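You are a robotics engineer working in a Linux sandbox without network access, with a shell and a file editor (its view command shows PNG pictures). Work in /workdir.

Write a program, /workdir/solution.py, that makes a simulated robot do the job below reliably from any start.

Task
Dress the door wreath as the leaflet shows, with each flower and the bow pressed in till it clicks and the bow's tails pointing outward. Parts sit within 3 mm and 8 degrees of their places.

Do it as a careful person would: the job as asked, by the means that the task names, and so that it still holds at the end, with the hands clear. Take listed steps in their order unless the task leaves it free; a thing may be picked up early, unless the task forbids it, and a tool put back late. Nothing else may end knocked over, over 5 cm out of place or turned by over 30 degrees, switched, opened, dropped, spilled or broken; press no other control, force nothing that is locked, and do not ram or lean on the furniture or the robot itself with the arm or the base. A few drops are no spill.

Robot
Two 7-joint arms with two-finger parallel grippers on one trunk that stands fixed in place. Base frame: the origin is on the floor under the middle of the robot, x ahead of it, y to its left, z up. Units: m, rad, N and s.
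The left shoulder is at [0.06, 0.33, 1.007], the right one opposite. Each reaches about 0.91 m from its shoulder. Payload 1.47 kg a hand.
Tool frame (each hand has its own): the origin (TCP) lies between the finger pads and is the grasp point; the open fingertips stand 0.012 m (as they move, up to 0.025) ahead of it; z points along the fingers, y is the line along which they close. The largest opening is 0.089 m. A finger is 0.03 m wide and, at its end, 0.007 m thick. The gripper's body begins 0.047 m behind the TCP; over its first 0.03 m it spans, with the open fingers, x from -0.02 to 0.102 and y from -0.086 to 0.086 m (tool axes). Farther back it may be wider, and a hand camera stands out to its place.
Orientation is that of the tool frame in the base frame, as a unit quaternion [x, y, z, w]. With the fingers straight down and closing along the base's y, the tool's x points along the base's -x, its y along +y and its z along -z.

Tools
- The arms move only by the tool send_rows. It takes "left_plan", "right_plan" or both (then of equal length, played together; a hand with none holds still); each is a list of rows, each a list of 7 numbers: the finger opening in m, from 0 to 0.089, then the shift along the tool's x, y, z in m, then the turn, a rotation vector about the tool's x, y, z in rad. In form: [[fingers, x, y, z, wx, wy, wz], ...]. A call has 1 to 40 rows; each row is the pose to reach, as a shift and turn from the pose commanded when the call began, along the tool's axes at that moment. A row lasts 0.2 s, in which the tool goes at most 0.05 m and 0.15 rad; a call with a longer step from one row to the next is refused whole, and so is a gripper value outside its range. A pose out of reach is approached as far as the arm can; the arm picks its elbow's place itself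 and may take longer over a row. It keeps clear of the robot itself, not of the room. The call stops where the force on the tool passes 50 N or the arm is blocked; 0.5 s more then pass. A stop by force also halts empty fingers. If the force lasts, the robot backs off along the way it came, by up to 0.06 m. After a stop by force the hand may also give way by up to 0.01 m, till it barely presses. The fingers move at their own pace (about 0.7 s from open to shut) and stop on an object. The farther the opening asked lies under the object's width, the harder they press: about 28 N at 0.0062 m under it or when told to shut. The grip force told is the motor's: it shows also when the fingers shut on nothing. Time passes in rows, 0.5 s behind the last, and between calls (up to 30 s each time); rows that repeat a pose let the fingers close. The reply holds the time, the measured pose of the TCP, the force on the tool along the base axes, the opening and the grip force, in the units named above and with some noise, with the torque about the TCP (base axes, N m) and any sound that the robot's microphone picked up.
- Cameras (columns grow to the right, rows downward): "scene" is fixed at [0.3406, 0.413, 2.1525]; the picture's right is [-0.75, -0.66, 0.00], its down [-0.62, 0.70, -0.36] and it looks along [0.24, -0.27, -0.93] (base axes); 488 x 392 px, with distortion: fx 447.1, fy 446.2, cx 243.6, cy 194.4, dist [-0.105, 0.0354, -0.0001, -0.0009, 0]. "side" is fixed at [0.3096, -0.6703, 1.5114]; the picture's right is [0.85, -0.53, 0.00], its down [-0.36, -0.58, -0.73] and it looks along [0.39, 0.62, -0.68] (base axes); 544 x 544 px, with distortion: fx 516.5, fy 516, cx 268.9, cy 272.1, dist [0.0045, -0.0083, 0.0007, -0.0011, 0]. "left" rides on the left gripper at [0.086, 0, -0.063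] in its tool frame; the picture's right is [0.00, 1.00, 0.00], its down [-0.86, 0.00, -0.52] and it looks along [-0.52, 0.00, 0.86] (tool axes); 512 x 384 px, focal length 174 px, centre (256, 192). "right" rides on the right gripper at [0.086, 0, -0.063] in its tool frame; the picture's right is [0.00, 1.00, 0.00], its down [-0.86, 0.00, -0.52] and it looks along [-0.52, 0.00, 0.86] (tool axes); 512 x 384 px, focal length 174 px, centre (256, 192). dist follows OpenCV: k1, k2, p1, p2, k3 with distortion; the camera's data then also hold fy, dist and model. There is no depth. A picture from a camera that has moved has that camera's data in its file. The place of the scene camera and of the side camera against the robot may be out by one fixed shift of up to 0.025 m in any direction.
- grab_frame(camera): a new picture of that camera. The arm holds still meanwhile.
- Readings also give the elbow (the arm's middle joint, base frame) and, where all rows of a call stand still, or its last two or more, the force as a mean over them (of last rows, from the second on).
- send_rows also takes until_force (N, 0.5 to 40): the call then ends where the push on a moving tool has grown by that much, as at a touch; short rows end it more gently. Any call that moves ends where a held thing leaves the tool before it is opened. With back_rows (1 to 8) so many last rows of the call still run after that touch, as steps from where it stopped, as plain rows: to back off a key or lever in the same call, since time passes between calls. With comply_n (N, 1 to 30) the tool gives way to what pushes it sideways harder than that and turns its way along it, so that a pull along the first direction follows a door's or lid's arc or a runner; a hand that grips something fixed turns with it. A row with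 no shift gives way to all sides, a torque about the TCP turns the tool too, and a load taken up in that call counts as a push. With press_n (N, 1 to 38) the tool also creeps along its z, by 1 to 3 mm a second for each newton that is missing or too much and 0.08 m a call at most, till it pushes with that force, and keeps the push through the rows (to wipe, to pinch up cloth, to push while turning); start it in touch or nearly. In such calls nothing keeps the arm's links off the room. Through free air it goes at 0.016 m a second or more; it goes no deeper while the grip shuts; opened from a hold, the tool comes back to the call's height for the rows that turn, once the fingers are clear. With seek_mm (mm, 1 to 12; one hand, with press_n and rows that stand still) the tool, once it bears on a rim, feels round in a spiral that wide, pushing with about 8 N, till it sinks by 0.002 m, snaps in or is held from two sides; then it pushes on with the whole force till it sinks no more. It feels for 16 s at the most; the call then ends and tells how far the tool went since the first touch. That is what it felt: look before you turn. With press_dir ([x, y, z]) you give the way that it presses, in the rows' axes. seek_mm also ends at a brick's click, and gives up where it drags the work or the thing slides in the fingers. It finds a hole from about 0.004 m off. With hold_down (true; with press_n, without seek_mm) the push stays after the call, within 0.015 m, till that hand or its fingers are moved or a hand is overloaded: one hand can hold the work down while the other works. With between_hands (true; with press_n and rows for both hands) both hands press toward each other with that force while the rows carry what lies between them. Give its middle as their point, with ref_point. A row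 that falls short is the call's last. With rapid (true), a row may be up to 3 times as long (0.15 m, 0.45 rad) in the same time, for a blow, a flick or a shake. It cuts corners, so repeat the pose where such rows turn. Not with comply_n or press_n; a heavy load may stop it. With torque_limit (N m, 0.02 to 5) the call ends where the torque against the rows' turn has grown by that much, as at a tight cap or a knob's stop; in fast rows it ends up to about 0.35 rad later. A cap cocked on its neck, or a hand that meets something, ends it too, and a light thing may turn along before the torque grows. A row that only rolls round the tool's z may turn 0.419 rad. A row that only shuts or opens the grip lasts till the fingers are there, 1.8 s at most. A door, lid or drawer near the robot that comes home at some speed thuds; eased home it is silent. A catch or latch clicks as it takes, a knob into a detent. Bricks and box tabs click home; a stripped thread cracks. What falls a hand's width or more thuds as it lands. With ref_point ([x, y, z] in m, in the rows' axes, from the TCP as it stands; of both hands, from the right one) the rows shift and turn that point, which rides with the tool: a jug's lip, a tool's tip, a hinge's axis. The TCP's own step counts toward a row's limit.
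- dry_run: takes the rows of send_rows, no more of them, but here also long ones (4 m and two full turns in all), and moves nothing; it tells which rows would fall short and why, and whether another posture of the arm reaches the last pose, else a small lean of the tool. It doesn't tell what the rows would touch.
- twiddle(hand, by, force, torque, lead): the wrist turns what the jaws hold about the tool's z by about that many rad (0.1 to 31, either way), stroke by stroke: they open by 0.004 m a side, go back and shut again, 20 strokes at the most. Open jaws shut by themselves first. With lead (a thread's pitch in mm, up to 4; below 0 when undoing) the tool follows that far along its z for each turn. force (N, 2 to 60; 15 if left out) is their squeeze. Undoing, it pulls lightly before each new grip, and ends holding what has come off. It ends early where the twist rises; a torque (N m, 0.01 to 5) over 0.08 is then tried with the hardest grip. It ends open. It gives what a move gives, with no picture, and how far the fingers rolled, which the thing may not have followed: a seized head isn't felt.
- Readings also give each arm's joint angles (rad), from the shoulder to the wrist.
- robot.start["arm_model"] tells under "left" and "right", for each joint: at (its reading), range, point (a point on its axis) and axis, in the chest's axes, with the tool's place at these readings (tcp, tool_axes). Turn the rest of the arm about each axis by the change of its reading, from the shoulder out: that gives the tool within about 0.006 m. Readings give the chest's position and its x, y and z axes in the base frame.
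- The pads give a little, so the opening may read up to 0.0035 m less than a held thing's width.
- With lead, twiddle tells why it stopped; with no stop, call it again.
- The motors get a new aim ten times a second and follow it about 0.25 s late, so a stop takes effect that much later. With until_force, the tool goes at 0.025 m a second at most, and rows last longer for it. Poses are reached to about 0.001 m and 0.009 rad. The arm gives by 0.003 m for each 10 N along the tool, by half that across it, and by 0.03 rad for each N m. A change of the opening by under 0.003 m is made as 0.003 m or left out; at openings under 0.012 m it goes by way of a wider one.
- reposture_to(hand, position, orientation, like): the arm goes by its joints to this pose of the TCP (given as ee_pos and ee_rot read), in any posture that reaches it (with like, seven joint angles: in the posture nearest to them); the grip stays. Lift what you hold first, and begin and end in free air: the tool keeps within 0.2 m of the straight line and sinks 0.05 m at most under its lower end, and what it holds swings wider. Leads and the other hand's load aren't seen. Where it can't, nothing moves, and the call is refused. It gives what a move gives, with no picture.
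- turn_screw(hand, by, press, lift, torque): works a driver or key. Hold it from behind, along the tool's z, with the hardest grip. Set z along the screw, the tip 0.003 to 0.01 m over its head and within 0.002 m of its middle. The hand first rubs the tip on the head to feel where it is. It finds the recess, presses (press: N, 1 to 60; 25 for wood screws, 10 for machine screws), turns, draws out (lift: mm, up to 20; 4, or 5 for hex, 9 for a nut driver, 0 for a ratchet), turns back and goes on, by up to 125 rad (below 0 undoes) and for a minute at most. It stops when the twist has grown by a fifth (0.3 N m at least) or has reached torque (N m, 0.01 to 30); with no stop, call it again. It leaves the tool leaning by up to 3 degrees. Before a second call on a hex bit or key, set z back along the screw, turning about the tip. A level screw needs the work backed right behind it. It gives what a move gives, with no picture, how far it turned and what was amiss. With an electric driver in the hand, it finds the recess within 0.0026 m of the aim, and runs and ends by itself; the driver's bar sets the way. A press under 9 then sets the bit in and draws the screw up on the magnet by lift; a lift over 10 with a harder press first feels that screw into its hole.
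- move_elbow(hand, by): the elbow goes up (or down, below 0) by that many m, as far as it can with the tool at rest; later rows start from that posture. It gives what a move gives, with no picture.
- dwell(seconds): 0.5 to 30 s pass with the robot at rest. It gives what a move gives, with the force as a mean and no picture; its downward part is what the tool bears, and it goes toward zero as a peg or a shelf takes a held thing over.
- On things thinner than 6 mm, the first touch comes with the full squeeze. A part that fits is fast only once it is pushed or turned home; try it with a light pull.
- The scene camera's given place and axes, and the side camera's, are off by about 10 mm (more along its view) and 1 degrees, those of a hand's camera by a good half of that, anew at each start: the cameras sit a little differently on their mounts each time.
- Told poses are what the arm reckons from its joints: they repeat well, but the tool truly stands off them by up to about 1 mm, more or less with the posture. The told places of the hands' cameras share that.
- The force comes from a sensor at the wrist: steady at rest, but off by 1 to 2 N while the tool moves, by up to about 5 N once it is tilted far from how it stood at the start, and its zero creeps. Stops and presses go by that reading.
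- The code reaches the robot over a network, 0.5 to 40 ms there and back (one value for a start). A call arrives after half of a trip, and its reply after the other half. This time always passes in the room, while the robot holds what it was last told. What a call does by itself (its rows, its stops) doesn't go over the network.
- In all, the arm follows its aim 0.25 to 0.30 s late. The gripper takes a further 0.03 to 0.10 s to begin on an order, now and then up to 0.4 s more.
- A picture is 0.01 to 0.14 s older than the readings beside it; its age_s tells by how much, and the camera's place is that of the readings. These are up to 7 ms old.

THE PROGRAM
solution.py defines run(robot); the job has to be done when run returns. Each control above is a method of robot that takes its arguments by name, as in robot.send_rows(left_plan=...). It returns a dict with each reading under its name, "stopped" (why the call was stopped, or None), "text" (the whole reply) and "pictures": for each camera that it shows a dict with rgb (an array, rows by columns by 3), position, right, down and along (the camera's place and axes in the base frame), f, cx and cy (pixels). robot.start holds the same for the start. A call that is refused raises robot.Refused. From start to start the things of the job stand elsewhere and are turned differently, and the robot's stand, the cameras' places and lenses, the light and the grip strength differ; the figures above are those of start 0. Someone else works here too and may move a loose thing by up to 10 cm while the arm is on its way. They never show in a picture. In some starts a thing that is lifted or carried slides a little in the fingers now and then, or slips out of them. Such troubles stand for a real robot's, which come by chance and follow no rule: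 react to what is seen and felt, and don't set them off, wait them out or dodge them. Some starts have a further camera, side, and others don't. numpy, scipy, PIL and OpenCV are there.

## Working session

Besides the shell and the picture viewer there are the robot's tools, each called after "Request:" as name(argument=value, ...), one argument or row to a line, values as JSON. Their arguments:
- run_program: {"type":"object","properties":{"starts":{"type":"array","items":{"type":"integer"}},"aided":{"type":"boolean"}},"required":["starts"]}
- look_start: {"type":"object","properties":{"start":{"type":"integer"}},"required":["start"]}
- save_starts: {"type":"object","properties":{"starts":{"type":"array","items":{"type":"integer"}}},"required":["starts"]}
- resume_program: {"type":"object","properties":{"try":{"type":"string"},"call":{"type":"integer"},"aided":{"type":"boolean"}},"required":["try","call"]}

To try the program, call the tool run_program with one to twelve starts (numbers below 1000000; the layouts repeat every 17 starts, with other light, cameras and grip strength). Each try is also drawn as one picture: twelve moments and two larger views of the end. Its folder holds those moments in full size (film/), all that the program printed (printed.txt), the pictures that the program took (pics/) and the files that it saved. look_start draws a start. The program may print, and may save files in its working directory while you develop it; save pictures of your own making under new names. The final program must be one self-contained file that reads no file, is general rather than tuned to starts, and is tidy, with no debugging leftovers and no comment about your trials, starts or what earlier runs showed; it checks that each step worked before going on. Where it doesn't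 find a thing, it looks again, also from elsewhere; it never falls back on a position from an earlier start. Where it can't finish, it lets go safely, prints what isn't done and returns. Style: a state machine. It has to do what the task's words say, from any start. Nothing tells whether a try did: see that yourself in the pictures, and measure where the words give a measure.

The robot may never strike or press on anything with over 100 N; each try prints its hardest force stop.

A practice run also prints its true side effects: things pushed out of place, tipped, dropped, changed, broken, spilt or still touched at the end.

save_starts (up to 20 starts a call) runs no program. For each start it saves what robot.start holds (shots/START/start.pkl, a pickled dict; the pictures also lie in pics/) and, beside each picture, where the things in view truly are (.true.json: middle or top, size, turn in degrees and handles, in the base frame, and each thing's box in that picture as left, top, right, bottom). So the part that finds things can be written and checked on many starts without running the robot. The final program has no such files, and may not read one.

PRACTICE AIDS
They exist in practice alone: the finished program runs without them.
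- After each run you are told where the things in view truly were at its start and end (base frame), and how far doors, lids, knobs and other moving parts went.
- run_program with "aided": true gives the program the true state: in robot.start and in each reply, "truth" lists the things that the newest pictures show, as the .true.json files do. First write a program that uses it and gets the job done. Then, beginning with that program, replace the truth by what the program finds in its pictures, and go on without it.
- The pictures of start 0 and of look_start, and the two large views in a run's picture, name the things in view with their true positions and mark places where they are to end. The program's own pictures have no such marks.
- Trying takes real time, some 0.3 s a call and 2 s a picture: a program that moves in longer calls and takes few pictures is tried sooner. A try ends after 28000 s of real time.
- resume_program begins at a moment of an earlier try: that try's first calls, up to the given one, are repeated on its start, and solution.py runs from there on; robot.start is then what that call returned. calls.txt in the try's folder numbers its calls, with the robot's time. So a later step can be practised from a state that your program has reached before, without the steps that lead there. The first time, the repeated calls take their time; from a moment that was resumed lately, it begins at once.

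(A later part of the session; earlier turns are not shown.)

```bash
cd /workdir && cat sol/*.py | sed -n 1440,1770p
```

```text
            arm.set_gap(grasp.opening)
            raise Trouble("the fingers did not get hold of it")
        step.held, step.measurings, step.failed = np.linalg.inv(arm.pose) @ step.part, 0, []

    def lower(self, mouth, depth):
        """Try the held part in its socket from this pose; tell whether it went in, else lift it off."""
        arm = self.arm
        arm.move(moved(mouth, 0.004 * UP), step=0.01, within=0.0005)
        free = np.array(arm.read("contact_force"))
        for _ in range(4):
            touched = mouth[2, 3] - arm.pose[2, 3] < 0.003 and arm.feel(moved(mouth, -0.0035 * UP), 3.0, 0.0004)
            touched = touched or arm.feel(moved(mouth, -depth * UP), 3.0, 0.0008)
            sunk = mouth[2, 3] - arm.pose[2, 3]
            if not touched:
                return True
            push = (arm.read("contact_force") - free) * [1, 1, 0]
            if sunk < 0 or np.linalg.norm(push) < 0.6:
                break
            mouth = moved(mouth, 0.0006 * unit(push))       # it binds: give way
        if sunk > 0.0055 and not self.has_slid(0.6):
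            return True
        arm.move(moved(arm.pose, (sunk + 0.004) * UP), step=0.003)
        return False

    def has_slid(self, least_likeness):
        step = self.step
        return likeness(step.kind, step.held, step.portrait, self.arm.look()) < least_likeness

    def lay_down(self):
        """Lay the held part in the wreath's middle, turned so that it can be taken well."""
        arm, step = self.arm, self.step
        spot = self.wreath.centre - 0.02 * heading(arm.azimuth(self.wreath.centre))
        spot[2] = self.wreath.table + PLATE_HEIGHT
        relief = Relief(spot, self.wreath, self.placed)

        def whole_cost(setdown):
            cost, _, resting = setdown
            again = self.grasps(self.taker(spot), resting, relief)
            return cost + (again[0].cost if again else 3 * DETOUR)

        setdowns = plan_setdowns(arm, step.kind, step.held, arm.gap, spot, relief)
        for _, tool, resting in sorted(setdowns, key=whole_cost)[:4]:
            if arm.get_to(moved(tool, 0.02 * UP), tool):
                arm.feel(moved(tool, -0.002 * UP), step=0.001)
                self.let_go()
                step.spot = carry(resting, step.kind.head)
                return
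        raise Trouble("there is no way to lay it down")

    # ------------------------------------------------------------------------ states

    def prepare(self):
        for arm in self.arms:
            if arm in self.wreaths:
                continue
            views = self.survey(arm, SURVEYS[self.step.troubles % len(SURVEYS)])
            rough = next(filter(None, map(find_wreath, reversed(views))), None)
            if rough is None:
                raise Trouble("the wreath is not to be seen")
            azimuth, shots = arm.azimuth(rough.centre), []
            high = arm.viewpoint(rough.centre, 0.24, attitude(azimuth, rad(20)), NOMINAL_TABLE + 0.17)
            for posture, places in CALIBRATION:
                arm.travel(high, within=0.02)
                arm.reposture(high, np.array(posture))
                shots.append(arm.look())
                for twist, pitch, distance, short in places:
                    aim, rotation = rough.centre - short * heading(azimuth), attitude(azimuth + rad(twist), rad(pitch))
                    arm.travel(arm.viewpoint(aim, distance, rotation, NOMINAL_TABLE + 0.1), within=0.02)
                    shots.append(arm.look())
            wreath = calibrate(arm, shots, rough)
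            if wreath is None:
                raise Trouble("the sockets are not clear in the pictures")
            self.wreaths[arm] = wreath
            self.overviews += views
        return State.NEXT

    def next(self):
        left = [line for line in LEAFLET if line not in self.placed]
        if not left:
            return State.REVIEW
        self.step = Step(*left[0])
        return State.SEARCH

    def search(self):
        step = self.step
        side = np.sign(np.sin(self.wreath.outward(step.socket) + 0.1))

        def far_side(spot):
            return (spot[1] - self.wreath.centre[1]) * side < -0.1

        while True:
            spots = [(spot, clear - far_side(spot)) for spot, clear in self.spots(self.overviews)
                     if all(kind is not step.kind or apart(spot, place) > 0.03 for kind, place in self.visited)]
            if spots:
                step.spot, _ = max(spots, key=lambda entry: entry[1])
                if not far_side(step.spot) or step.searches:
                    self.visited.append((step.kind, step.spot))
                    return State.INSPECT
            if step.searches > 2 * len(SURVEYS):
                return State.FINISH
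            places = SURVEYS[step.searches % len(SURVEYS)]
            step.searches += 1
            self.overviews, self.visited = [], []
            for arm in sorted(self.arms, key=lambda arm: arm.sign * side):
                self.overviews += self.survey(arm, places)

    def inspect(self):
        step = self.step
        self.take(self.taker(step.spot))
        self.arm.set_gap(OPEN)
        views = [self.close_up(step.spot, 0.07, 0)]
        near = [(spot, clear) for spot, clear in self.spots(views) if apart(spot, step.spot) < NEARBY]
        if near:
            step.spot, _ = max(near, key=lambda entry: entry[1] - 5 * apart(entry[0], step.spot))
        views += [self.close_up(step.spot, 0, side) for side in (0.07, -0.07)]
        if apart(step.spot, self.wreath.top(step.socket)) < 0.02 and self.stands_in_socket(views):
            return self.once_in_socket()
        fit = fit_resting(views, step.kind, step.spot, self.beside())
        if fit.overlaps().min() < GOOD_MATCH and step.kind in (RED, PINK):      # it may lie on a like-coloured flower
            unlike = [(kind, part) for kind, part in self.beside() if kind in (step.kind, COLLAR)]
            fit = max(fit, fit_resting(views, step.kind, step.spot, unlike), key=lambda fit: fit.overlaps().min())
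        lowest = carry(fit.part, step.kind.points)[:, 2].min() - self.wreath.table
        if fit.overlaps().min() < GOOD_MATCH + 0.07 * (step.kind is DAISY) or not -0.008 < lowest < 0.06:
            step.doubts += 1
            near = [spot for spot, _ in self.spots(views[-1:]) if 0.015 < apart(spot, step.spot) < NEARBY]
            step.spot = min(near, key=lambda spot: apart(spot, step.spot)) if near and step.doubts % 3 else None
            raise Trouble("the close pictures do not show it")
        step.part, step.spot, step.views, step.doubts = fit.part, carry(fit.part, step.kind.head), views, 0
        self.visited.append((step.kind, step.spot))
        return State.PICK

    def pick(self):
        step = self.step
        for others in (KINDS, ()):          # if need be, the fingers edge a loose neighbour aside
            grasps = self.grasps(self.arm, step.part, self.round_part(others), step.failed)
            if grasps:
                self.seize(grasps)
                self.rise()
                return State.MEASURE if self.can_place() else State.STAGE
        return State.DRAG

    def drag(self):
        arm, step = self.arm, self.step
        step.failed = []
        plan = plan_drag(arm, step.kind, step.part, self.round_part(()), self.wreath)
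        if plan is None:
            step.spot = None
            raise Trouble("it can be neither taken nor dragged")
        touch, shift = plan
        arm.set_gap(0)
        if not arm.get_to(moved(touch, APPROACH * UP), touch):
            raise Trouble("the arm cannot get to it")
        arm.move(moved(touch, 0.012 * UP), step=0.01)
        arm.feel(moved(touch, -0.006 * UP), step=0.001)
        arm.feel(moved(arm.pose, -0.0018 * UP), 6.0, 0.0006)
        arm.feel(moved(arm.pose, shift), 10.0)
        self.rise()
        step.spot = step.spot + shift / 2
        return State.INSPECT

    def measure(self):
        arm, watcher, step = self.arm, self.other(self.arm), self.step
        if step.measurings == len(SIGHTS):
            return State.STAGE
        x, y, _ = self.wreath.centre        # a collar is held clear of the others, a flower well over the table
        short, aside = (0.12, 0.06) if step.kind is COLLAR else (0.04, 0.02)
        station = np.array([x - short, arm.sign * (aside + max(0.03, arm.sign * y)), self.wreath.table + 0.146])
        sight, dip, least_match = SIGHTS[step.measurings] * arm.sign, rad(22), GOOD_MATCH - 0.06 * step.measurings
        step.measurings += 1
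        eye = station - 0.15 * (np.cos(dip) * heading(sight) - np.sin(dip) * UP)
        rotation = attitude(sight, rad(61))
        raised = dip * (step.kind is not COLLAR)
        shots = []
        for turned in (attitude(sight, np.clip(stem_pitch(step.held) - raised, -rad(20), rad(20))),
                       attitude(sight - arm.sign * np.pi / 2, rad(15), -arm.sign * raised)):
            arm.travel(pose(station - turned @ carry(step.held, step.kind.head), turned))
            if not shots:
                watcher.set_gap(0)
                watcher.travel(pose(eye - rotation @ CAMERA_MOUNT[:3, 3], rotation), within=0.01)
                step.portrait = arm.look()
                shots.append((step.portrait, step.portrait.tool))
            shots.append((watcher.look(), moved(arm.pose, self.wreaths[watcher].centre - self.wreath.centre)))
        held, overlaps = fit_held(step.kind, step.held, arm.gap, shots, self.beside())
        watcher.park()
        if np.median(overlaps) > least_match:
            step.held = held
        if overlaps[1:].min() < least_match:
            raise Trouble("it is not clear how it sits in the fingers")
        return State.INSERT if self.can_place() else State.STAGE

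    def stage(self):
        self.step.stagings += 1
        self.lay_down()
        return State.INSPECT

    def insert(self):
        arm, step = self.arm, self.step
        for placing in self.placings()[:1]:
            self.sight(placing)
        for placing in self.placings()[:4]:
            mouth = placing.tool
            if arm.get_to(moved(mouth, 0.025 * UP), moved(mouth, -placing.depth * UP)):
                break
        else:
            raise Trouble("there is no way to its socket")
        arm.move(moved(mouth, 0.01 * UP), step=0.01)
        before, step.portrait = step.portrait, arm.look()
        if likeness(step.kind, step.held, before, step.portrait) < 0.35 and step.measurings == 1:
            raise Trouble("it has slid in the fingers on the way")
        step.clicks = self.link.clicks
        for tap in chain([np.zeros(3)], islice(step.taps, 6)):
            if self.lower(moved(mouth, step.kind.play * tap), placing.depth):
                self.let_go()
                step.spot = carry(self.wreath.seated(step.kind, step.socket), step.kind.head)
                return State.CHECK
            if self.has_slid(0.75):
                raise Trouble("it has slid in the fingers at the socket")
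        raise Trouble("it did not go into its socket")

    def check(self):
        self.arm.set_gap(OPEN)
        if self.stands_in_socket([self.close_up(self.step.spot, 0.02, side) for side in (0.05, -0.05)]):
            return self.once_in_socket()
        if self.clicked():
            return State.TICK
        raise Trouble("it does not stand in its socket")

    def align(self):
        arm, step = self.arm, self.step
        relief, stem = self.round_socket(), pose(step.part[:3, 3])
        step.alignings += 1
        turns = np.array([stem @ pose(rotation=turn(UP * angle)) @ np.linalg.inv(stem)
                          for angle in np.linspace(0, self.tails_error(), 13)])

        def cost(grasp):
            tools = turns @ grasp.tool
            positions, rotations = tools[:, :3, 3], tools[:, :3, :3]
            points = hand_points(grasp.hold.width, grasp.hold.width + RELEASE)
            blocked = relief.clearance(positions, rotations, points).min() < 0.001
            return np.inf if blocked else grasp.cost + reach_cost(arm, positions, rotations, APPROACH).max()

        grasps = [replace(grasp, cost=cost(grasp)) for grasp in plan_grasps(arm, BOW, step.part, relief, step.failed)]
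        self.seize(sorted((grasp for grasp in grasps if np.isfinite(grasp.cost)), key=lambda grasp: grasp.cost))
        arm.move(*(turns @ arm.pose))
        self.let_go()
        return State.CHECK

    def press(self):
        arm, step = self.arm, self.step
        top = carry(self.wreath.seated(step.kind, step.socket), step.kind.height * UP)
        top[:2] = step.part[:2, 3]
        hover = UP * max(0.008, step.part[2, 3] + step.kind.height + 0.006 - top[2])
        twist = self.wreath.angle if step.kind is BOW else arm.azimuth(top)      # between the bow's loops
        for pitch in rad(np.arange(0, 56, 5)):
            touch = fingertip_on(top, attitude(twist, pitch))
            if arm.slack(touch[:3, 3] - 0.015 * UP, touch[:3, 2]) > 0.008:
                break
        arm.set_gap(0)
        if not arm.get_to(moved(touch, hover), moved(touch, -0.01 * UP)):
            raise Trouble("there is no way to press it")
        if step.clicks is None:
            step.clicks = self.link.clicks
        step.pressings += 1
        for force in (17, 20, 24) if step.kind is BOW else (8, 11, 14):
            touched = arm.feel(moved(touch, -0.018 * UP), force, 0.001)
            arm.move(moved(touch, 0.006 * UP), step=0.01)
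            if self.clicked() or not touched:
                break
        if not self.clicked():
            raise Trouble("it did not click")
        return State.CHECK if step.kind is BOW else State.TICK

    def tick(self):
        step = self.step
        self.placed.append((step.kind, step.socket))
        if step.kind is not COLLAR and not self.clicked():
            self.shortfalls.append(f"the {step.kind.name} on socket {step.socket} has not clicked")
        if step.kind is BOW and abs(self.tails_error()) > rad(8):
            self.shortfalls.append("the bow's tails do not point outward")
        return State.NEXT

    def review(self):
        self.arm.set_gap(OPEN)
        view = self.close_up(self.wreath.centre + 0.08 * UP, 0.02, 0)
        for kind, socket in self.placed:
            if kind is not COLLAR:
                head = carry(self.wreath.seated(kind, socket), kind.head)
                if not any(apart(spot, head) < 0.015 for spot, _ in spot_parts(view, kind, head[2] - 0.026)):
                    self.shortfalls.append(f"the {kind.name} on socket {socket} does not show in the last look")
        return State.FINISH

    def recover(self):
        if len(self.wreaths) < len(self.arms):
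            return State.PREPARE
        step = self.step
        if (step.kind, step.socket) in self.placed:
            return State.FINISH
        if step.held is not None and not self.arm.holds():
            step.spot = carry(self.arm.pose @ step.held, step.kind.head)
            step.spot[2], step.held = self.wreath.table + 0.025, None
        self.other(self.arm).park()
        self.rise()
        if step.held is not None:
            return State.MEASURE if self.can_place() else State.STAGE
        if self.clicked():          # it is fast now, and pulling at it would lift the wreath
            return State.CHECK if step.kind is BOW else State.TICK
        return State.SEARCH if step.spot is None else State.INSPECT

    def finish(self):
        tasks = [self.other(self.arm).park, self.arm.park]
        if self.step.held is not None and self.arm.holds():
            tasks.insert(1, self.lay_down)
        for task in tasks:
            try:
                task()
            except Trouble as trouble:
                print(f"While withdrawing: {trouble}")
        self.shortfalls += [f"socket {socket} lacks its {kind.name}"
                            for kind, socket in LEAFLET if (kind, socket) not in self.placed]
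        print("Not done: " + "; ".join(self.shortfalls) if self.shortfalls else "The wreath is dressed.")
        return State.END


def run(robot):
    Job(robot).run()
```

```bash
cd /workdir && rm -rf sol_034 && cp -r sol sol_034 && cmp <(cat sol/*.py) solution.py && grep -nE "truth|pickle|open\(|debug|TODO" solution.py
```

```text
1168:    def is_open(shift):
```

Request:
run_program(
  starts=[83,84,85,86,87,88,89,90,91,92,93,94],
)

```text
start 83: the program ran to its end; ended at 1654 s after 1240 calls; force stops 0; side effects: none; picture: runs/034_start83/film.png
truly, at the start (base frame, m): leaf collar middle [0.865, 0.27, 0.745], turned -37.0 degrees; leaf collar middle [0.741, 0.259, 0.745], turned -86.0 degrees; leaf collar middle [0.745, -0.215, 0.745], turned -26.0 degrees; leaf collar middle [0.739, -0.318, 0.745], turned 4.0 degrees; blue ribbon bow middle [0.737, -0.517, 0.759], turned -169.0 degrees; purple paper rose middle [0.507, -0.274, 0.752], turned 73.0 degrees; red paper gerbera middle [0.646, 0.454, 0.758], turned 105.0 degrees; white paper daisy middle [0.748, 0.419, 0.758], turned -47.0 degrees; pink paper rose middle [0.836, -0.417, 0.752], turned -172.0 degrees; yellow paper gerbera middle [0.56, -0.372, 0.762], turned -90.0 degrees; white paper daisy middle [0.507, 0.192, 0.753], turned -78.0 degrees; white paper daisy middle [0.577, -0.489, 0.758], turned 131.0 degrees; yellow paper gerbera middle [0.636, 0.372, 0.762], turned -90.0 degrees; pink paper rose middle [0.49, 0.266, 0.752], turned -160.0 degrees; white paper daisy middle [0.56, -0.228, 0.762], turned -90.0 degrees; red paper gerbera middle [0.636, -0.3, 0.762], turned -90.0 degrees
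truly, at the end (base frame, m): leaf collar middle [0.769, 0.082, 0.766], turned -50.0 degrees; leaf collar middle [0.611, 0.1, 0.766], turned -96.0 degrees; leaf collar middle [0.612, -0.098, 0.766], turned -6.0 degrees; leaf collar middle [0.77, -0.077, 0.766], turned 19.0 degrees; blue ribbon bow middle [0.548, 0.0, 0.767], turned -88.0 degrees; purple paper rose middle [0.574, -0.055, 0.77], turned 159.0 degrees; red paper gerbera middle [0.611, 0.099, 0.77], turned 70.0 degrees; white paper daisy middle [0.796, 0.031, 0.766], turned -103.0 degrees; pink paper rose middle [0.723, -0.111, 0.77], turned -151.0 degrees; yellow paper gerbera middle [0.77, -0.078, 0.77], turned -60.0 degrees; white paper daisy middle [0.665, 0.12, 0.766], turned -95.0 degrees; white paper daisy middle [0.666, -0.118, 0.766], turned 164.0 degrees; yellow paper gerbera middle [0.769, 0.081, 0.77], turned -119.0 degrees; pink paper rose middle [0.722, 0.114, 0.77], turned 87.0 degrees; white paper daisy middle [0.797, -0.027, 0.766], turned -92.0 degrees; red paper gerbera middle [0.613, -0.098, 0.77], turned -75.0 degrees
collar, pick: it is no longer where it was seen
purple rose, insert: it has slid in the fingers on the way
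bow, insert: it has slid in the fingers on the way
The wreath is dressed.

start 84: the program ran to its end; ended at 1487 s after 1122 calls; force stops 0; side effects: none; picture: runs/034_start84/film.png
truly, at the start (base frame, m): leaf collar middle [0.891, 0.399, 0.745], turned -107.0 degrees; leaf collar middle [0.818, 0.284, 0.745], turned 103.0 degrees; leaf collar middle [0.745, -0.165, 0.745], turned -26.0 degrees; leaf collar middle [0.741, -0.272, 0.745], turned 9.0 degrees; blue ribbon bow middle [0.609, -0.436, 0.759], turned -152.0 degrees; purple paper rose middle [0.529, -0.426, 0.752], turned -104.0 degrees; red paper gerbera middle [0.533, 0.371, 0.758], turned -61.0 degrees; white paper daisy middle [0.627, 0.513, 0.758], turned 85.0 degrees; pink paper rose middle [0.848, -0.212, 0.752], turned -92.0 degrees; yellow paper gerbera middle [0.564, -0.309, 0.762], turned -89.0 degrees; white paper daisy middle [0.58, 0.273, 0.762], turned -88.0 degrees; white paper daisy middle [0.761, -0.474, 0.758], turned 47.0 degrees; yellow paper gerbera middle [0.652, 0.419, 0.762], turned -88.0 degrees; pink paper rose middle [0.529, 0.501, 0.752], turned -171.0 degrees; white paper daisy middle [0.509, -0.215, 0.758], turned 74.0 degrees; red paper gerbera middle [0.643, -0.355, 0.758], turned 127.0 degrees
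truly, at the end (base frame, m): leaf collar middle [0.611, 0.15, 0.766], turned -127.0 degrees; leaf collar middle [0.769, 0.132, 0.766], turned 96.0 degrees; leaf collar middle [0.612, -0.048, 0.766], turned -14.0 degrees; leaf collar middle [0.77, -0.028, 0.766], turned 19.0 degrees; blue ribbon bow middle [0.548, 0.05, 0.767], turned -89.0 degrees; purple paper rose middle [0.574, -0.006, 0.77], turned 168.0 degrees; red paper gerbera middle [0.611, 0.149, 0.77], turned -86.0 degrees; white paper daisy middle [0.664, 0.17, 0.766], turned 52.0 degrees; pink paper rose middle [0.723, -0.061, 0.77], turned -145.0 degrees; yellow paper gerbera middle [0.77, -0.028, 0.77], turned -76.0 degrees; white paper daisy middle [0.796, 0.08, 0.766], turned -123.0 degrees; white paper daisy middle [0.666, -0.068, 0.766], turned 71.0 degrees; yellow paper gerbera middle [0.769, 0.131, 0.77], turned -117.0 degrees; pink paper rose middle [0.721, 0.163, 0.77], turned 171.0 degrees; white paper daisy middle [0.796, 0.023, 0.766], turned 99.0 degrees; red paper gerbera middle [0.612, -0.048, 0.77], turned -131.0 degrees
bow, insert: it has slid in the fingers on the way
The wreath is dressed.

start 85: the program ran to its end; ended at 1545 s after 1143 calls; force stops 0; side effects: none; picture: runs/034_start85/film.png
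truly, at the start (base frame, m): leaf collar middle [0.744, 0.395, 0.745], turned -174.0 degrees; leaf collar middle [0.805, 0.279, 0.745], turned 67.0 degrees; leaf collar middle [0.745, -0.165, 0.745], turned -26.0 degrees; leaf collar middle [0.745, -0.265, 0.745], turned 4.0 degrees; blue ribbon bow middle [0.857, -0.39, 0.759], turned -55.0 degrees; purple paper rose middle [0.495, -0.254, 0.752], turned -128.0 degrees; red paper gerbera middle [0.653, 0.537, 0.758], turned 166.0 degrees; white paper daisy middle [0.636, 0.35, 0.762], turned -90.0 degrees; pink paper rose middle [0.636, -0.322, 0.766], turned -90.0 degrees; yellow paper gerbera middle [0.688, -0.474, 0.758], turned -115.0 degrees; white paper daisy middle [0.512, 0.248, 0.758], turned 43.0 degrees; white paper daisy middle [0.636, -0.178, 0.762], turned -90.0 degrees; yellow paper gerbera middle [0.86, 0.48, 0.758], turned 69.0 degrees; pink paper rose middle [0.591, 0.24, 0.766], turned 72.0 degrees; white paper daisy middle [0.517, -0.145, 0.758], turned 72.0 degrees; red paper gerbera middle [0.556, -0.376, 0.758], turned -77.0 degrees
truly, at the end (base frame, m): leaf collar middle [0.612, 0.151, 0.766], turned 158.0 degrees; leaf collar middle [0.77, 0.13, 0.766], turned 54.0 degrees; leaf collar middle [0.611, -0.047, 0.766], turned -16.0 degrees; leaf collar middle [0.769, -0.029, 0.766], turned 19.0 degrees; blue ribbon bow middle [0.548, 0.052, 0.767], turned -90.0 degrees; purple paper rose middle [0.573, -0.004, 0.77], turned -170.0 degrees; red paper gerbera middle [0.613, 0.151, 0.77], turned 129.0 degrees; white paper daisy middle [0.667, 0.17, 0.766], turned -104.0 degrees; pink paper rose middle [0.722, -0.061, 0.77], turned -52.0 degrees; yellow paper gerbera middle [0.769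, -0.029, 0.77], turned -76.0 degrees; white paper daisy middle [0.797, 0.079, 0.766], turned -4.0 degrees; white paper daisy middle [0.796, 0.021, 0.766], turned -84.0 degrees; yellow paper gerbera middle [0.771, 0.13, 0.77], turned 39.0 degrees; pink paper rose middle [0.724, 0.163, 0.77], turned 68.0 degrees; white paper daisy middle [0.665, -0.068, 0.766], turned 106.0 degrees; red paper gerbera middle [0.611, -0.047, 0.77], turned -123.0 degrees
The wreath is dressed.

start 86: the program ran to its end; ended at 1611 s after 1180 calls; force stops 0; side effects: none; picture: runs/034_start86/film.png
truly, at the start (base frame, m): leaf collar middle [0.745, 0.468, 0.745], turned -179.0 degrees; leaf collar middle [0.778, 0.373, 0.745], turned -3.0 degrees; leaf collar middle [0.745, -0.065, 0.745], turned -26.0 degrees; leaf collar middle [0.729, -0.169, 0.745], turned -3.0 degrees; blue ribbon bow middle [0.62, -0.383, 0.759], turned 25.0 degrees; purple paper rose middle [0.54, -0.341, 0.752], turned 38.0 degrees; red paper gerbera middle [0.669, 0.639, 0.758], turned 76.0 degrees; white paper daisy middle [0.835, 0.474, 0.758], turned -58.0 degrees; pink paper rose middle [0.857, -0.099, 0.752], turned -63.0 degrees; yellow paper gerbera middle [0.544, -0.211, 0.762], turned -91.0 degrees; white paper daisy middle [0.631, 0.326, 0.753], turned 104.0 degrees; white paper daisy middle [0.621, -0.068, 0.762], turned -91.0 degrees; yellow paper gerbera middle [0.636, 0.522, 0.762], turned -90.0 degrees; pink paper rose middle [0.576, 0.326, 0.752], turned 5.0 degrees; white paper daisy middle [0.545, -0.067, 0.762], turned -91.0 degrees; red paper gerbera middle [0.621, -0.14, 0.762], turned -91.0 degrees
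truly, at the end (base frame, m): leaf collar middle [0.611, 0.25, 0.766], turned 161.0 degrees; leaf collar middle [0.77, 0.23, 0.766], turned -17.0 degrees; leaf collar middle [0.769, 0.072, 0.766], turned -12.0 degrees; leaf collar middle [0.612, 0.052, 0.766], turned 15.0 degrees; blue ribbon bow middle [0.548, 0.151, 0.767], turned -91.0 degrees; purple paper rose middle [0.574, 0.095, 0.77], turned 95.0 degrees; red paper gerbera middle [0.611, 0.25, 0.77], turned 42.0 degrees; white paper daisy middle [0.665, 0.27, 0.766], turned -70.0 degrees; pink paper rose middle [0.723, 0.039, 0.77], turned -80.0 degrees; yellow paper gerbera middle [0.77, 0.071, 0.77], turned -71.0 degrees; white paper daisy middle [0.796, 0.18, 0.766], turned 133.0 degrees; white paper daisy middle [0.796, 0.122, 0.766], turned -84.0 degrees; yellow paper gerbera middle [0.769, 0.231, 0.77], turned -113.0 degrees; pink paper rose middle [0.722, 0.263, 0.77], turned 41.0 degrees; white paper daisy middle [0.666, 0.032, 0.766], turned -107.0 degrees; red paper gerbera middle [0.612, 0.052, 0.77], turned -74.0 degrees
collar, insert: it did not go into its socket
The wreath is dressed.

start 87: the program ran to its end; ended at 1622 s after 1195 calls; force stops 0; side effects: none; picture: runs/034_start87/film.png
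truly, at the start (base frame, m): leaf collar middle [0.784, 0.291, 0.745], turned -16.0 degrees; leaf collar middle [0.829, 0.166, 0.745], turned -166.0 degrees; leaf collar middle [0.738, -0.265, 0.745], turned -21.0 degrees; leaf collar middle [0.736, -0.373, 0.745], turned 7.0 degrees; blue ribbon bow middle [0.82, -0.552, 0.759], turned 68.0 degrees; purple paper rose middle [0.616, -0.563, 0.752], turned 143.0 degrees; red paper gerbera middle [0.507, 0.286, 0.758], turned -104.0 degrees; white paper daisy middle [0.636, 0.25, 0.762], turned -90.0 degrees; pink paper rose middle [0.864, -0.267, 0.752], turned 20.0 degrees; yellow paper gerbera middle [0.56, -0.422, 0.762], turned -90.0 degrees; white paper daisy middle [0.658, 0.14, 0.762], turned -31.0 degrees; white paper daisy middle [0.518, -0.234, 0.758], turned 94.0 degrees; yellow paper gerbera middle [0.661, 0.367, 0.758], turned 14.0 degrees; pink paper rose middle [0.641, 0.435, 0.752], turned -5.0 degrees; white paper daisy middle [0.548, -0.53, 0.758], turned -26.0 degrees; red paper gerbera middle [0.636, -0.35, 0.762], turned -90.0 degrees
truly, at the end (base frame, m): leaf collar middle [0.77, 0.029, 0.766], turned -39.0 degrees; leaf collar middle [0.613, 0.051, 0.766], turned 179.0 degrees; leaf collar middle [0.61, -0.147, 0.766], turned -8.0 degrees; leaf collar middle [0.768, -0.13, 0.766], turned 27.0 degrees; blue ribbon bow middle [0.548, -0.047, 0.767], turned -91.0 degrees; purple paper rose middle [0.572, -0.103, 0.77], turned 169.0 degrees; red paper gerbera middle [0.613, 0.05, 0.77], turned -131.0 degrees; white paper daisy middle [0.797, -0.023, 0.766], turned -126.0 degrees; pink paper rose middle [0.72, -0.162, 0.77], turned 61.0 degrees; yellow paper gerbera middle [0.768, -0.131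, 0.77], turned -62.0 degrees; white paper daisy middle [0.667, 0.07, 0.766], turned 68.0 degrees; white paper daisy middle [0.663, -0.168, 0.766], turned 128.0 degrees; yellow paper gerbera middle [0.771, 0.029, 0.77], turned -54.0 degrees; pink paper rose middle [0.724, 0.062, 0.77], turned 88.0 degrees; white paper daisy middle [0.796, -0.08, 0.766], turned 43.0 degrees; red paper gerbera middle [0.61, -0.147, 0.77], turned -76.0 degrees
pink rose, measure: the left arm cannot reach there
purple rose, pick: the left arm fell short
The wreath is dressed.

start 88: the program ran to its end; ended at 1671 s after 1219 calls; force stops 0; side effects: none; picture: runs/034_start88/film.png
truly, at the start (base frame, m): leaf collar middle [0.754, 0.376, 0.745], turned -174.0 degrees; leaf collar middle [0.761, 0.262, 0.745], turned 67.0 degrees; leaf collar middle [0.761, -0.181, 0.745], turned 116.0 degrees; leaf collar middle [0.852, -0.369, 0.745], turned 165.0 degrees; blue ribbon bow middle [0.604, -0.447, 0.759], turned -44.0 degrees; purple paper rose middle [0.531, -0.413, 0.752], turned -11.0 degrees; red paper gerbera middle [0.56, 0.422, 0.762], turned -90.0 degrees; white paper daisy middle [0.751, 0.525, 0.758], turned 95.0 degrees; pink paper rose middle [0.835, -0.286, 0.752], turned -138.0 degrees; yellow paper gerbera middle [0.567, -0.293, 0.762], turned -89.0 degrees; white paper daisy middle [0.507, 0.273, 0.758], turned 2.0 degrees; white paper daisy middle [0.816, -0.478, 0.758], turned 79.0 degrees; yellow paper gerbera middle [0.636, 0.422, 0.762], turned -90.0 degrees; pink paper rose middle [0.602, 0.522, 0.752], turned -3.0 degrees; white paper daisy middle [0.529, -0.194, 0.762], turned -108.0 degrees; red paper gerbera middle [0.642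, -0.22, 0.762], turned -89.0 degrees
truly, at the end (base frame, m): leaf collar middle [0.613, 0.15, 0.766], turned 159.0 degrees; leaf collar middle [0.771, 0.131, 0.766], turned 54.0 degrees; leaf collar middle [0.769, -0.028, 0.766], turned 133.0 degrees; leaf collar middle [0.612, -0.047, 0.766], turned -159.0 degrees; blue ribbon bow middle [0.548, 0.052, 0.767], turned -91.0 degrees; purple paper rose middle [0.574, -0.004, 0.77], turned 74.0 degrees; red paper gerbera middle [0.612, 0.151, 0.77], turned -117.0 degrees; white paper daisy middle [0.666, 0.171, 0.766], turned 60.0 degrees; pink paper rose middle [0.722, -0.061, 0.77], turned 160.0 degrees; yellow paper gerbera middle [0.77, -0.028, 0.77], turned -71.0 degrees; white paper daisy middle [0.797, 0.08, 0.766], turned -42.0 degrees; white paper daisy middle [0.665, -0.068, 0.766], turned 100.0 degrees; yellow paper gerbera middle [0.77, 0.131, 0.77], turned -120.0 degrees; pink paper rose middle [0.723, 0.164, 0.77], turned 110.0 degrees; white paper daisy middle [0.796, 0.022, 0.766], turned 118.0 degrees; red paper gerbera middle [0.611, -0.047, 0.77], turned -75.0 degrees
collar, pick: it is no longer where it was seen
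daisy, insert: it did not go into its socket
The wreath is dressed.

start 89: the program ran to its end; ended at 1582 s after 1189 calls; force stops 0; side effects: none; picture: runs/034_start89/film.png
truly, at the start (base frame, m): leaf collar middle [0.866, 0.327, 0.745], turned -91.0 degrees; leaf collar middle [0.829, 0.203, 0.745], turned 164.0 degrees; leaf collar middle [0.745, -0.265, 0.745], turned -26.0 degrees; leaf collar middle [0.73, -0.371, 0.745], turned -2.0 degrees; blue ribbon bow middle [0.857, -0.492, 0.759], turned -119.0 degrees; purple paper rose middle [0.881, -0.326, 0.752], turned 79.0 degrees; red paper gerbera middle [0.673, 0.309, 0.762], turned 2.0 degrees; white paper daisy middle [0.5, 0.157, 0.758], turned -40.0 degrees; pink paper rose middle [0.701, -0.534, 0.752], turned -96.0 degrees; yellow paper gerbera middle [0.549, -0.469, 0.758], turned -144.0 degrees; white paper daisy middle [0.528, 0.417, 0.758], turned -5.0 degrees; white paper daisy middle [0.636, -0.278, 0.762], turned -90.0 degrees; yellow paper gerbera middle [0.613, 0.414, 0.758], turned 45.0 degrees; pink paper rose middle [0.709, 0.193, 0.752], turned 73.0 degrees; white paper daisy middle [0.509, -0.378, 0.758], turned 168.0 degrees; red paper gerbera middle [0.515, -0.252, 0.758], turned 43.0 degrees
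truly, at the end (base frame, m): leaf collar middle [0.612, 0.05, 0.766], turned -118.0 degrees; leaf collar middle [0.77, 0.031, 0.766], turned 147.0 degrees; leaf collar middle [0.769, -0.128, 0.766], turned -14.0 degrees; leaf collar middle [0.612, -0.147, 0.766], turned 15.0 degrees; blue ribbon bow middle [0.548, -0.048, 0.767], turned -90.0 degrees; purple paper rose middle [0.573, -0.104, 0.77], turned 78.0 degrees; red paper gerbera middle [0.612, 0.05, 0.77], turned 44.0 degrees; white paper daisy middle [0.666, 0.07, 0.766], turned -34.0 degrees; pink paper rose middle [0.722, -0.161, 0.77], turned -174.0 degrees; yellow paper gerbera middle [0.769, -0.129, 0.77], turned 167.0 degrees; white paper daisy middle [0.797, -0.021, 0.766], turned -62.0 degrees; white paper daisy middle [0.796, -0.078, 0.766], turned -64.0 degrees; yellow paper gerbera middle [0.77, 0.03, 0.77], turned 17.0 degrees; pink paper rose middle [0.723, 0.063, 0.77], turned 175.0 degrees; white paper daisy middle [0.665, -0.168, 0.766], turned -178.0 degrees; red paper gerbera middle [0.611, -0.147, 0.77], turned 66.0 degrees
The wreath is dressed.

start 90: the program ran to its end; ended at 1686 s after 1258 calls; force stops 0; side effects: none; picture: runs/034_start90/film.png
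truly, at the start (base frame, m): leaf collar middle [0.843, 0.272, 0.745], turned 160.0 degrees; leaf collar middle [0.875, 0.158, 0.745], turned -170.0 degrees; leaf collar middle [0.739, -0.286, 0.745], turned -7.0 degrees; leaf collar middle [0.731, -0.403, 0.745], turned -171.0 degrees; blue ribbon bow middle [0.848, -0.34, 0.763], turned -94.0 degrees; purple paper rose middle [0.536, -0.493, 0.752], turned -21.0 degrees; red paper gerbera middle [0.56, 0.322, 0.762], turned -90.0 degrees; white paper daisy middle [0.573, 0.42, 0.758], turned -159.0 degrees; pink paper rose middle [0.636, -0.422, 0.766], turned -90.0 degrees; yellow paper gerbera middle [0.515, -0.408, 0.758], turned 178.0 degrees; white paper daisy middle [0.513, 0.184, 0.758], turned 170.0 degrees; white paper daisy middle [0.636, -0.278, 0.762], turned -90.0 degrees; yellow paper gerbera middle [0.683, 0.238, 0.758], turned 126.0 degrees; pink paper rose middle [0.786, 0.425, 0.752], turned 8.0 degrees; white paper daisy middle [0.511, -0.268, 0.758], turned 56.0 degrees; red paper gerbera middle [0.7, -0.502, 0.758], turned 40.0 degrees
truly, at the end (base frame, m): leaf collar middle [0.611, 0.05, 0.766], turned 139.0 degrees; leaf collar middle [0.77, 0.031, 0.766], turned 177.0 degrees; leaf collar middle [0.77, -0.128, 0.766], turned 10.0 degrees; leaf collar middle [0.612, -0.147, 0.766], turned -150.0 degrees; blue ribbon bow middle [0.548, -0.049, 0.767], turned -90.0 degrees; purple paper rose middle [0.574, -0.104, 0.77], turned 88.0 degrees; red paper gerbera middle [0.612, 0.05, 0.77], turned -115.0 degrees; white paper daisy middle [0.797, -0.02, 0.766], turned 164.0 degrees; pink paper rose middle [0.722, -0.161, 0.77], turned -61.0 degrees; yellow paper gerbera middle [0.77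, -0.128, 0.77], turned -161.0 degrees; white paper daisy middle [0.666, 0.07, 0.766], turned 169.0 degrees; white paper daisy middle [0.796, -0.078, 0.766], turned 63.0 degrees; yellow paper gerbera middle [0.77, 0.031, 0.77], turned 101.0 degrees; pink paper rose middle [0.723, 0.063, 0.77], turned 84.0 degrees; white paper daisy middle [0.665, -0.168, 0.766], turned 50.0 degrees; red paper gerbera middle [0.612, -0.148, 0.77], turned 73.0 degrees
collar, measure: it is not clear how it sits in the fingers
daisy, pick: the fingers met something on the way down
daisy, pick: it is no longer where it was seen
daisy, inspect: the close pictures do not show it
daisy, insert: it has slid in the fingers on the way
The wreath is dressed.

start 91: the program ran to its end; ended at 1647 s after 1223 calls; force stops 0; side effects: none; picture: runs/034_start91/film.png
truly, at the start (base frame, m): leaf collar middle [0.726, 0.413, 0.745], turned -98.0 degrees; leaf collar middle [0.778, 0.273, 0.745], turned -140.0 degrees; leaf collar middle [0.82, -0.17, 0.745], turned 58.0 degrees; leaf collar middle [0.884, -0.383, 0.745], turned -7.0 degrees; blue ribbon bow middle [0.755, -0.476, 0.759], turned -23.0 degrees; purple paper rose middle [0.558, -0.403, 0.752], turned -61.0 degrees; red paper gerbera middle [0.56, 0.422, 0.762], turned -90.0 degrees; white paper daisy middle [0.633, 0.52, 0.758], turned -44.0 degrees; pink paper rose middle [0.764, -0.276, 0.752], turned -32.0 degrees; yellow paper gerbera middle [0.522, -0.289, 0.761], turned 144.0 degrees; white paper daisy middle [0.56, 0.278, 0.762], turned -90.0 degrees; white paper daisy middle [0.627, -0.429, 0.758], turned 5.0 degrees; yellow paper gerbera middle [0.636, 0.422, 0.762], turned -90.0 degrees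; pink paper rose middle [0.522, 0.508, 0.752], turned 153.0 degrees; white paper daisy middle [0.507, -0.173, 0.758], turned -66.0 degrees; red paper gerbera middle [0.635, -0.241, 0.762], turned -89.0 degrees
truly, at the end (base frame, m): leaf collar middle [0.612, 0.15, 0.766], turned -130.0 degrees; leaf collar middle [0.77, 0.131, 0.766], turned -153.0 degrees; leaf collar middle [0.611, -0.047, 0.766], turned -15.0 degrees; leaf collar middle [0.769, -0.028, 0.766], turned 22.0 degrees; blue ribbon bow middle [0.548, 0.051, 0.767], turned -90.0 degrees; purple paper rose middle [0.573, -0.005, 0.77], turned 75.0 degrees; red paper gerbera middle [0.612, 0.15, 0.77], turned -116.0 degrees; white paper daisy middle [0.666, 0.17, 0.766], turned -80.0 degrees; pink paper rose middle [0.722, -0.061, 0.77], turned -101.0 degrees; yellow paper gerbera middle [0.769, -0.029, 0.77], turned 150.0 degrees; white paper daisy middle [0.796, 0.079, 0.766], turned -134.0 degrees; white paper daisy middle [0.665, -0.068, 0.766], turned 28.0 degrees; yellow paper gerbera middle [0.77, 0.13, 0.77], turned -120.0 degrees; pink paper rose middle [0.723, 0.163, 0.77], turned 176.0 degrees; white paper daisy middle [0.796, 0.022, 0.766], turned -34.0 degrees; red paper gerbera middle [0.611, -0.048, 0.77], turned -75.0 degrees
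collar, insert: it has slid in the fingers at the socket
collar, measure: stopped in row 14 (right hand): the held thing left the tool; the commanded pose is now the measured one
purple rose, insert: it has slid in the fingers on the way
purple rose, insert: it has slid in the fingers on the way
The wreath is dressed.

start 92: the program ran to its end; ended at 1516 s after 1133 calls; force stops 0; side effects: none; picture: runs/034_start92/film.png
truly, at the start (base frame, m): leaf collar middle [0.737, 0.412, 0.745], turned 151.0 degrees; leaf collar middle [0.792, 0.275, 0.745], turned 29.0 degrees; leaf collar middle [0.745, -0.165, 0.745], turned -26.0 degrees; leaf collar middle [0.754, -0.275, 0.745], turned 2.0 degrees; blue ribbon bow middle [0.937, -0.237, 0.759], turned 89.0 degrees; purple paper rose middle [0.568, -0.245, 0.766], turned -88.0 degrees; red paper gerbera middle [0.554, 0.518, 0.758], turned 24.0 degrees; white paper daisy middle [0.636, 0.35, 0.762], turned -90.0 degrees; pink paper rose middle [0.617, -0.392, 0.752], turned -170.0 degrees; yellow paper gerbera middle [0.57, -0.317, 0.762], turned -88.0 degrees; white paper daisy middle [0.56, 0.278, 0.762], turned -90.0 degrees; white paper daisy middle [0.641, -0.171, 0.762], turned -88.0 degrees; yellow paper gerbera middle [0.637, 0.469, 0.758], turned 106.0 degrees; pink paper rose middle [0.487, 0.357, 0.75], turned -173.0 degrees; white paper daisy middle [0.517, -0.182, 0.753], turned 106.0 degrees; red paper gerbera middle [0.705, -0.464, 0.758], turned -170.0 degrees
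truly, at the end (base frame, m): leaf collar middle [0.612, 0.149, 0.766], turned 129.0 degrees; leaf collar middle [0.769, 0.129, 0.766], turned 24.0 degrees; leaf collar middle [0.612, -0.049, 0.766], turned -14.0 degrees; leaf collar middle [0.769, -0.029, 0.766], turned 20.0 degrees; blue ribbon bow middle [0.548, 0.05, 0.767], turned -90.0 degrees; purple paper rose middle [0.573, -0.005, 0.77], turned -112.0 degrees; red paper gerbera middle [0.612, 0.149, 0.77], turned -15.0 degrees; white paper daisy middle [0.665, 0.17, 0.766], turned -101.0 degrees; pink paper rose middle [0.722, -0.062, 0.77], turned -148.0 degrees; yellow paper gerbera middle [0.769, -0.029, 0.77], turned -69.0 degrees; white paper daisy middle [0.796, 0.079, 0.766], turned -122.0 degrees; white paper daisy middle [0.796, 0.022, 0.766], turned -82.0 degrees; yellow paper gerbera middle [0.77, 0.13, 0.77], turned 9.0 degrees; pink paper rose middle [0.722, 0.163, 0.77], turned 154.0 degrees; white paper daisy middle [0.665, -0.069, 0.766], turned 104.0 degrees; red paper gerbera middle [0.611, -0.048, 0.77], turned -134.0 degrees
The wreath is dressed.

start 93: the program ran to its end; ended at 1555 s after 1159 calls; force stops 0; side effects: none; picture: runs/034_start93/film.png
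truly, at the start (base frame, m): leaf collar middle [0.873, 0.304, 0.745], turned 131.0 degrees; leaf collar middle [0.733, 0.185, 0.745], turned -168.0 degrees; leaf collar middle [0.729, -0.289, 0.745], turned -11.0 degrees; leaf collar middle [0.86, -0.461, 0.745], turned 134.0 degrees; blue ribbon bow middle [0.747, -0.548, 0.759], turned 85.0 degrees; purple paper rose middle [0.636, -0.223, 0.752], turned 63.0 degrees; red paper gerbera middle [0.497, 0.319, 0.758], turned 148.0 degrees; white paper daisy middle [0.731, 0.395, 0.758], turned -74.0 degrees; pink paper rose middle [0.847, -0.288, 0.752], turned -163.0 degrees; yellow paper gerbera middle [0.509, -0.44, 0.754], turned 57.0 degrees; white paper daisy middle [0.702, 0.297, 0.758], turned 87.0 degrees; white paper daisy middle [0.715, -0.376, 0.758], turned -17.0 degrees; yellow paper gerbera middle [0.601, 0.408, 0.758], turned 79.0 degrees; pink paper rose middle [0.555, 0.23, 0.766], turned -87.0 degrees; white paper daisy middle [0.56, -0.278, 0.762], turned -90.0 degrees; red paper gerbera middle [0.631, -0.527, 0.758], turned -113.0 degrees
truly, at the end (base frame, m): leaf collar middle [0.772, 0.029, 0.766], turned 115.0 degrees; leaf collar middle [0.615, 0.051, 0.766], turned 179.0 degrees; leaf collar middle [0.768, -0.13, 0.766], turned -3.0 degrees; leaf collar middle [0.61, -0.146, 0.766], turned 158.0 degrees; blue ribbon bow middle [0.548, -0.046, 0.767], turned -91.0 degrees; purple paper rose middle [0.573, -0.102, 0.77], turned -16.0 degrees; red paper gerbera middle [0.615, 0.051, 0.77], turned 123.0 degrees; white paper daisy middle [0.669, 0.07, 0.766], turned -97.0 degrees; pink paper rose middle [0.72, -0.162, 0.77], turned -149.0 degrees; yellow paper gerbera middle [0.768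, -0.131, 0.77], turned -56.0 degrees; white paper daisy middle [0.798, -0.023, 0.766], turned 39.0 degrees; white paper daisy middle [0.663, -0.168, 0.766], turned -5.0 degrees; yellow paper gerbera middle [0.772, 0.028, 0.77], turned 55.0 degrees; pink paper rose middle [0.726, 0.062, 0.77], turned -99.0 degrees; white paper daisy middle [0.796, -0.081, 0.766], turned -65.0 degrees; red paper gerbera middle [0.61, -0.146, 0.77], turned -87.0 degrees
The wreath is dressed.

start 94: the program ran to its end; ended at 1556 s after 1161 calls; force stops 0; side effects: none; picture: runs/034_start94/film.png
truly, at the start (base frame, m): leaf collar middle [0.74, 0.375, 0.745], turned -171.0 degrees; leaf collar middle [0.811, 0.244, 0.745], turned -3.0 degrees; leaf collar middle [0.745, -0.215, 0.745], turned -26.0 degrees; leaf collar middle [0.864, -0.25, 0.745], turned 15.0 degrees; blue ribbon bow middle [0.633, -0.495, 0.759], turned 83.0 degrees; purple paper rose middle [0.542, -0.457, 0.752], turned 160.0 degrees; red paper gerbera middle [0.56, 0.372, 0.762], turned -90.0 degrees; white paper daisy middle [0.849, 0.407, 0.758], turned -70.0 degrees; pink paper rose middle [0.821, -0.525, 0.752], turned -47.0 degrees; yellow paper gerbera middle [0.56, -0.372, 0.762], turned -90.0 degrees; white paper daisy middle [0.567, 0.501, 0.758], turned -45.0 degrees; white paper daisy middle [0.636, -0.228, 0.762], turned -90.0 degrees; yellow paper gerbera middle [0.74, 0.462, 0.758], turned 96.0 degrees; pink paper rose middle [0.508, 0.215, 0.752], turned -93.0 degrees; white paper daisy middle [0.523, -0.201, 0.762], turned -117.0 degrees; red paper gerbera middle [0.636, -0.3, 0.762], turned -90.0 degrees
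truly, at the end (base frame, m): leaf collar middle [0.611, 0.099, 0.766], turned 158.0 degrees; leaf collar middle [0.769, 0.082, 0.766], turned -22.0 degrees; leaf collar middle [0.613, -0.099, 0.766], turned -10.0 degrees; leaf collar middle [0.77, -0.078, 0.766], turned 28.0 degrees; blue ribbon bow middle [0.548, -0.001, 0.767], turned -89.0 degrees; purple paper rose middle [0.574, -0.056, 0.77], turned -180.0 degrees; red paper gerbera middle [0.611, 0.099, 0.77], turned -116.0 degrees; white paper daisy middle [0.664, 0.12, 0.766], turned -73.0 degrees; pink paper rose middle [0.724, -0.111, 0.77], turned -110.0 degrees; yellow paper gerbera middle [0.771, -0.078, 0.77], turned -60.0 degrees; white paper daisy middle [0.796, 0.031, 0.766], turned -111.0 degrees; white paper daisy middle [0.667, -0.119, 0.766], turned -88.0 degrees; yellow paper gerbera middle [0.769, 0.081, 0.77], turned 68.0 degrees; pink paper rose middle [0.721, 0.113, 0.77], turned -164.0 degrees; white paper daisy middle [0.797, -0.027, 0.766], turned -97.0 degrees; red paper gerbera middle [0.613, -0.099, 0.77], turned -81.0 degrees
collar, pick: it is no longer where it was seen
pink rose, insert: it has slid in the fingers on the way
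bow, insert: it has slid in the fingers on the way
The wreath is dressed.
```

```bash
cd /workdir && ls runs/034_start93 runs/034_start93/film | head -50 && for s in 83 84 85 86 87 88 89 90 91 92 93 94; do echo -n "$s: "; grep -c -i "snap" runs/034_start$s/calls.txt; grep -i -c -E "thud|crack" runs/034_start$s/calls.txt; done; head -5 runs/034_start93/calls.txt
```

```text
runs/034_start93:
calls.txt
film
film.png
pics
printed.txt
solution.py

runs/034_start93/film:
00_0s.png
01_49s.png
02_103s.png
03_156s.png
04_242s.png
05_372s.png
06_570s.png
07_743s.png
08_915s.png
09_1071s.png
10_1320s.png
11_1555s.png
83: 0
0
84: 0
0
85: 0
0
86: 0
0
87: 0
0
88: 0
0
89: 0
0
90: 0
0
91: 0
0
92: 0
0
93: 0
0
94: 0
0
1 0.0 s dry_run
2 1.2 s send_rows
3 5.1 s reposture_to
4 5.1 s dry_run
5 6.5 s send_rows
```

View /workdir/runs/034_start93/film.png

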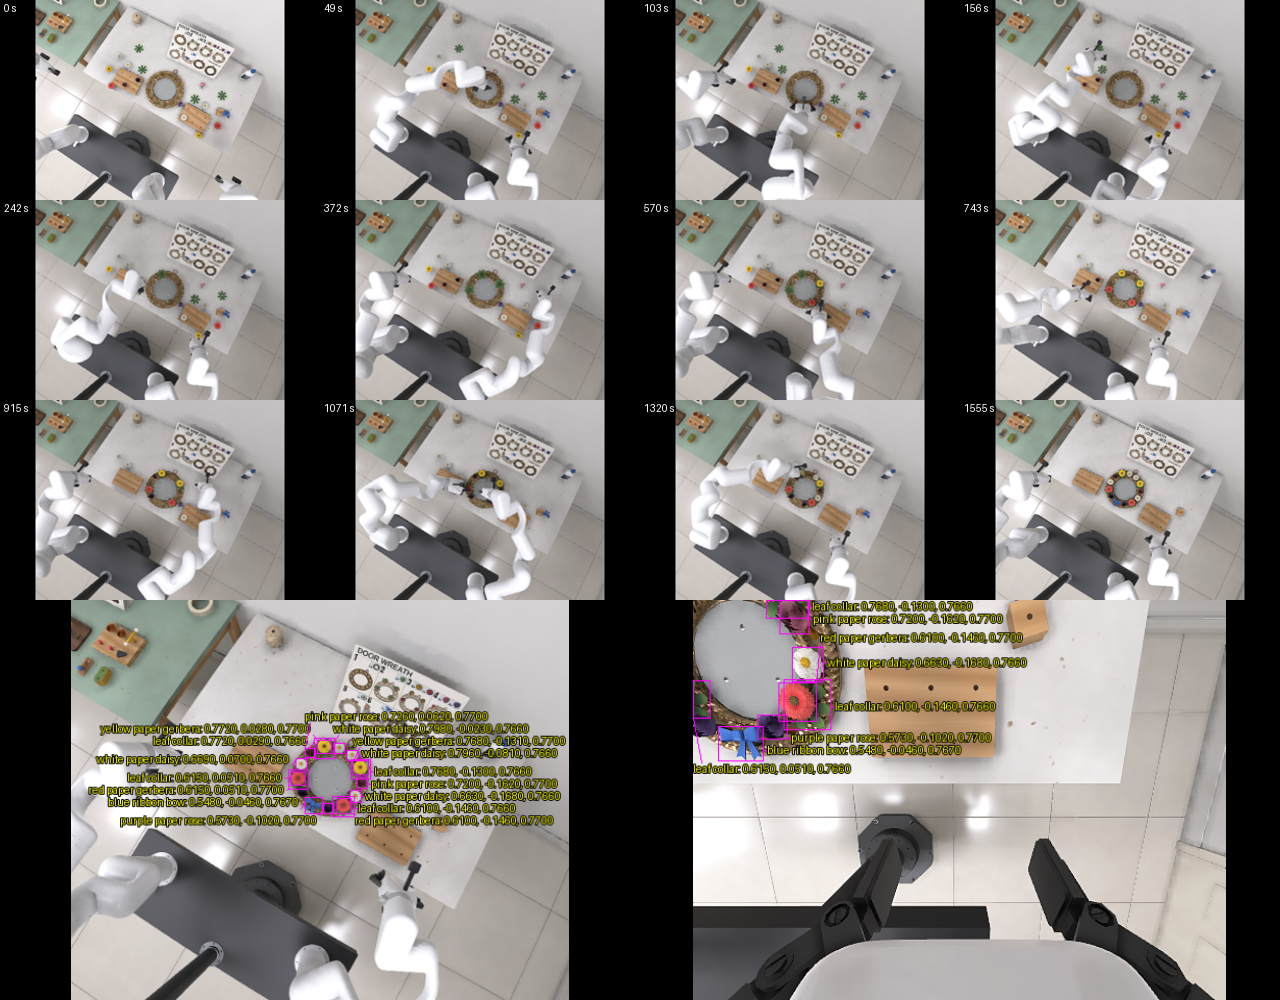

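```bash
cd /workdir && ls runs/034_start93/pics | tail -4 && python - <<'E'
import glob,cv2,numpy as np
ims=[]
for s in range(83,95):
    f=sorted(glob.glob(f'runs/034_start{s}/pics/*.png'), key=lambda p:int(p.split('/')[-1].split('_')[0]))[-1]
    im=cv2.imread(f)[20:290,116:396]
    im=cv2.resize(im,None,fx=1.5,fy=1.5,interpolation=cv2.INTER_CUBIC)
    cv2.putText(im,str(s),(5,25),0,0.9,(0,0,255),2)
    ims.append(im); print(f)
cv2.imwrite('v/end034.png',np.vstack([np.hstack(ims[i:i+4]) for i in (0,4,8)]))
E
```

```text
988_right.json
988_right.png
992_right.json
992_right.png
runs/034_start83/pics/1303_right.png
runs/034_start84/pics/1182_right.png
runs/034_start85/pics/1204_right.png
runs/034_start86/pics/1243_right.png
runs/034_start87/pics/1257_right.png
runs/034_start88/pics/1283_right.png
runs/034_start89/pics/1251_right.png
runs/034_start90/pics/1320_right.png
runs/034_start91/pics/1285_right.png
runs/034_start92/pics/1194_right.png
runs/034_start93/pics/1222_right.png
runs/034_start94/pics/1222_right.png
```

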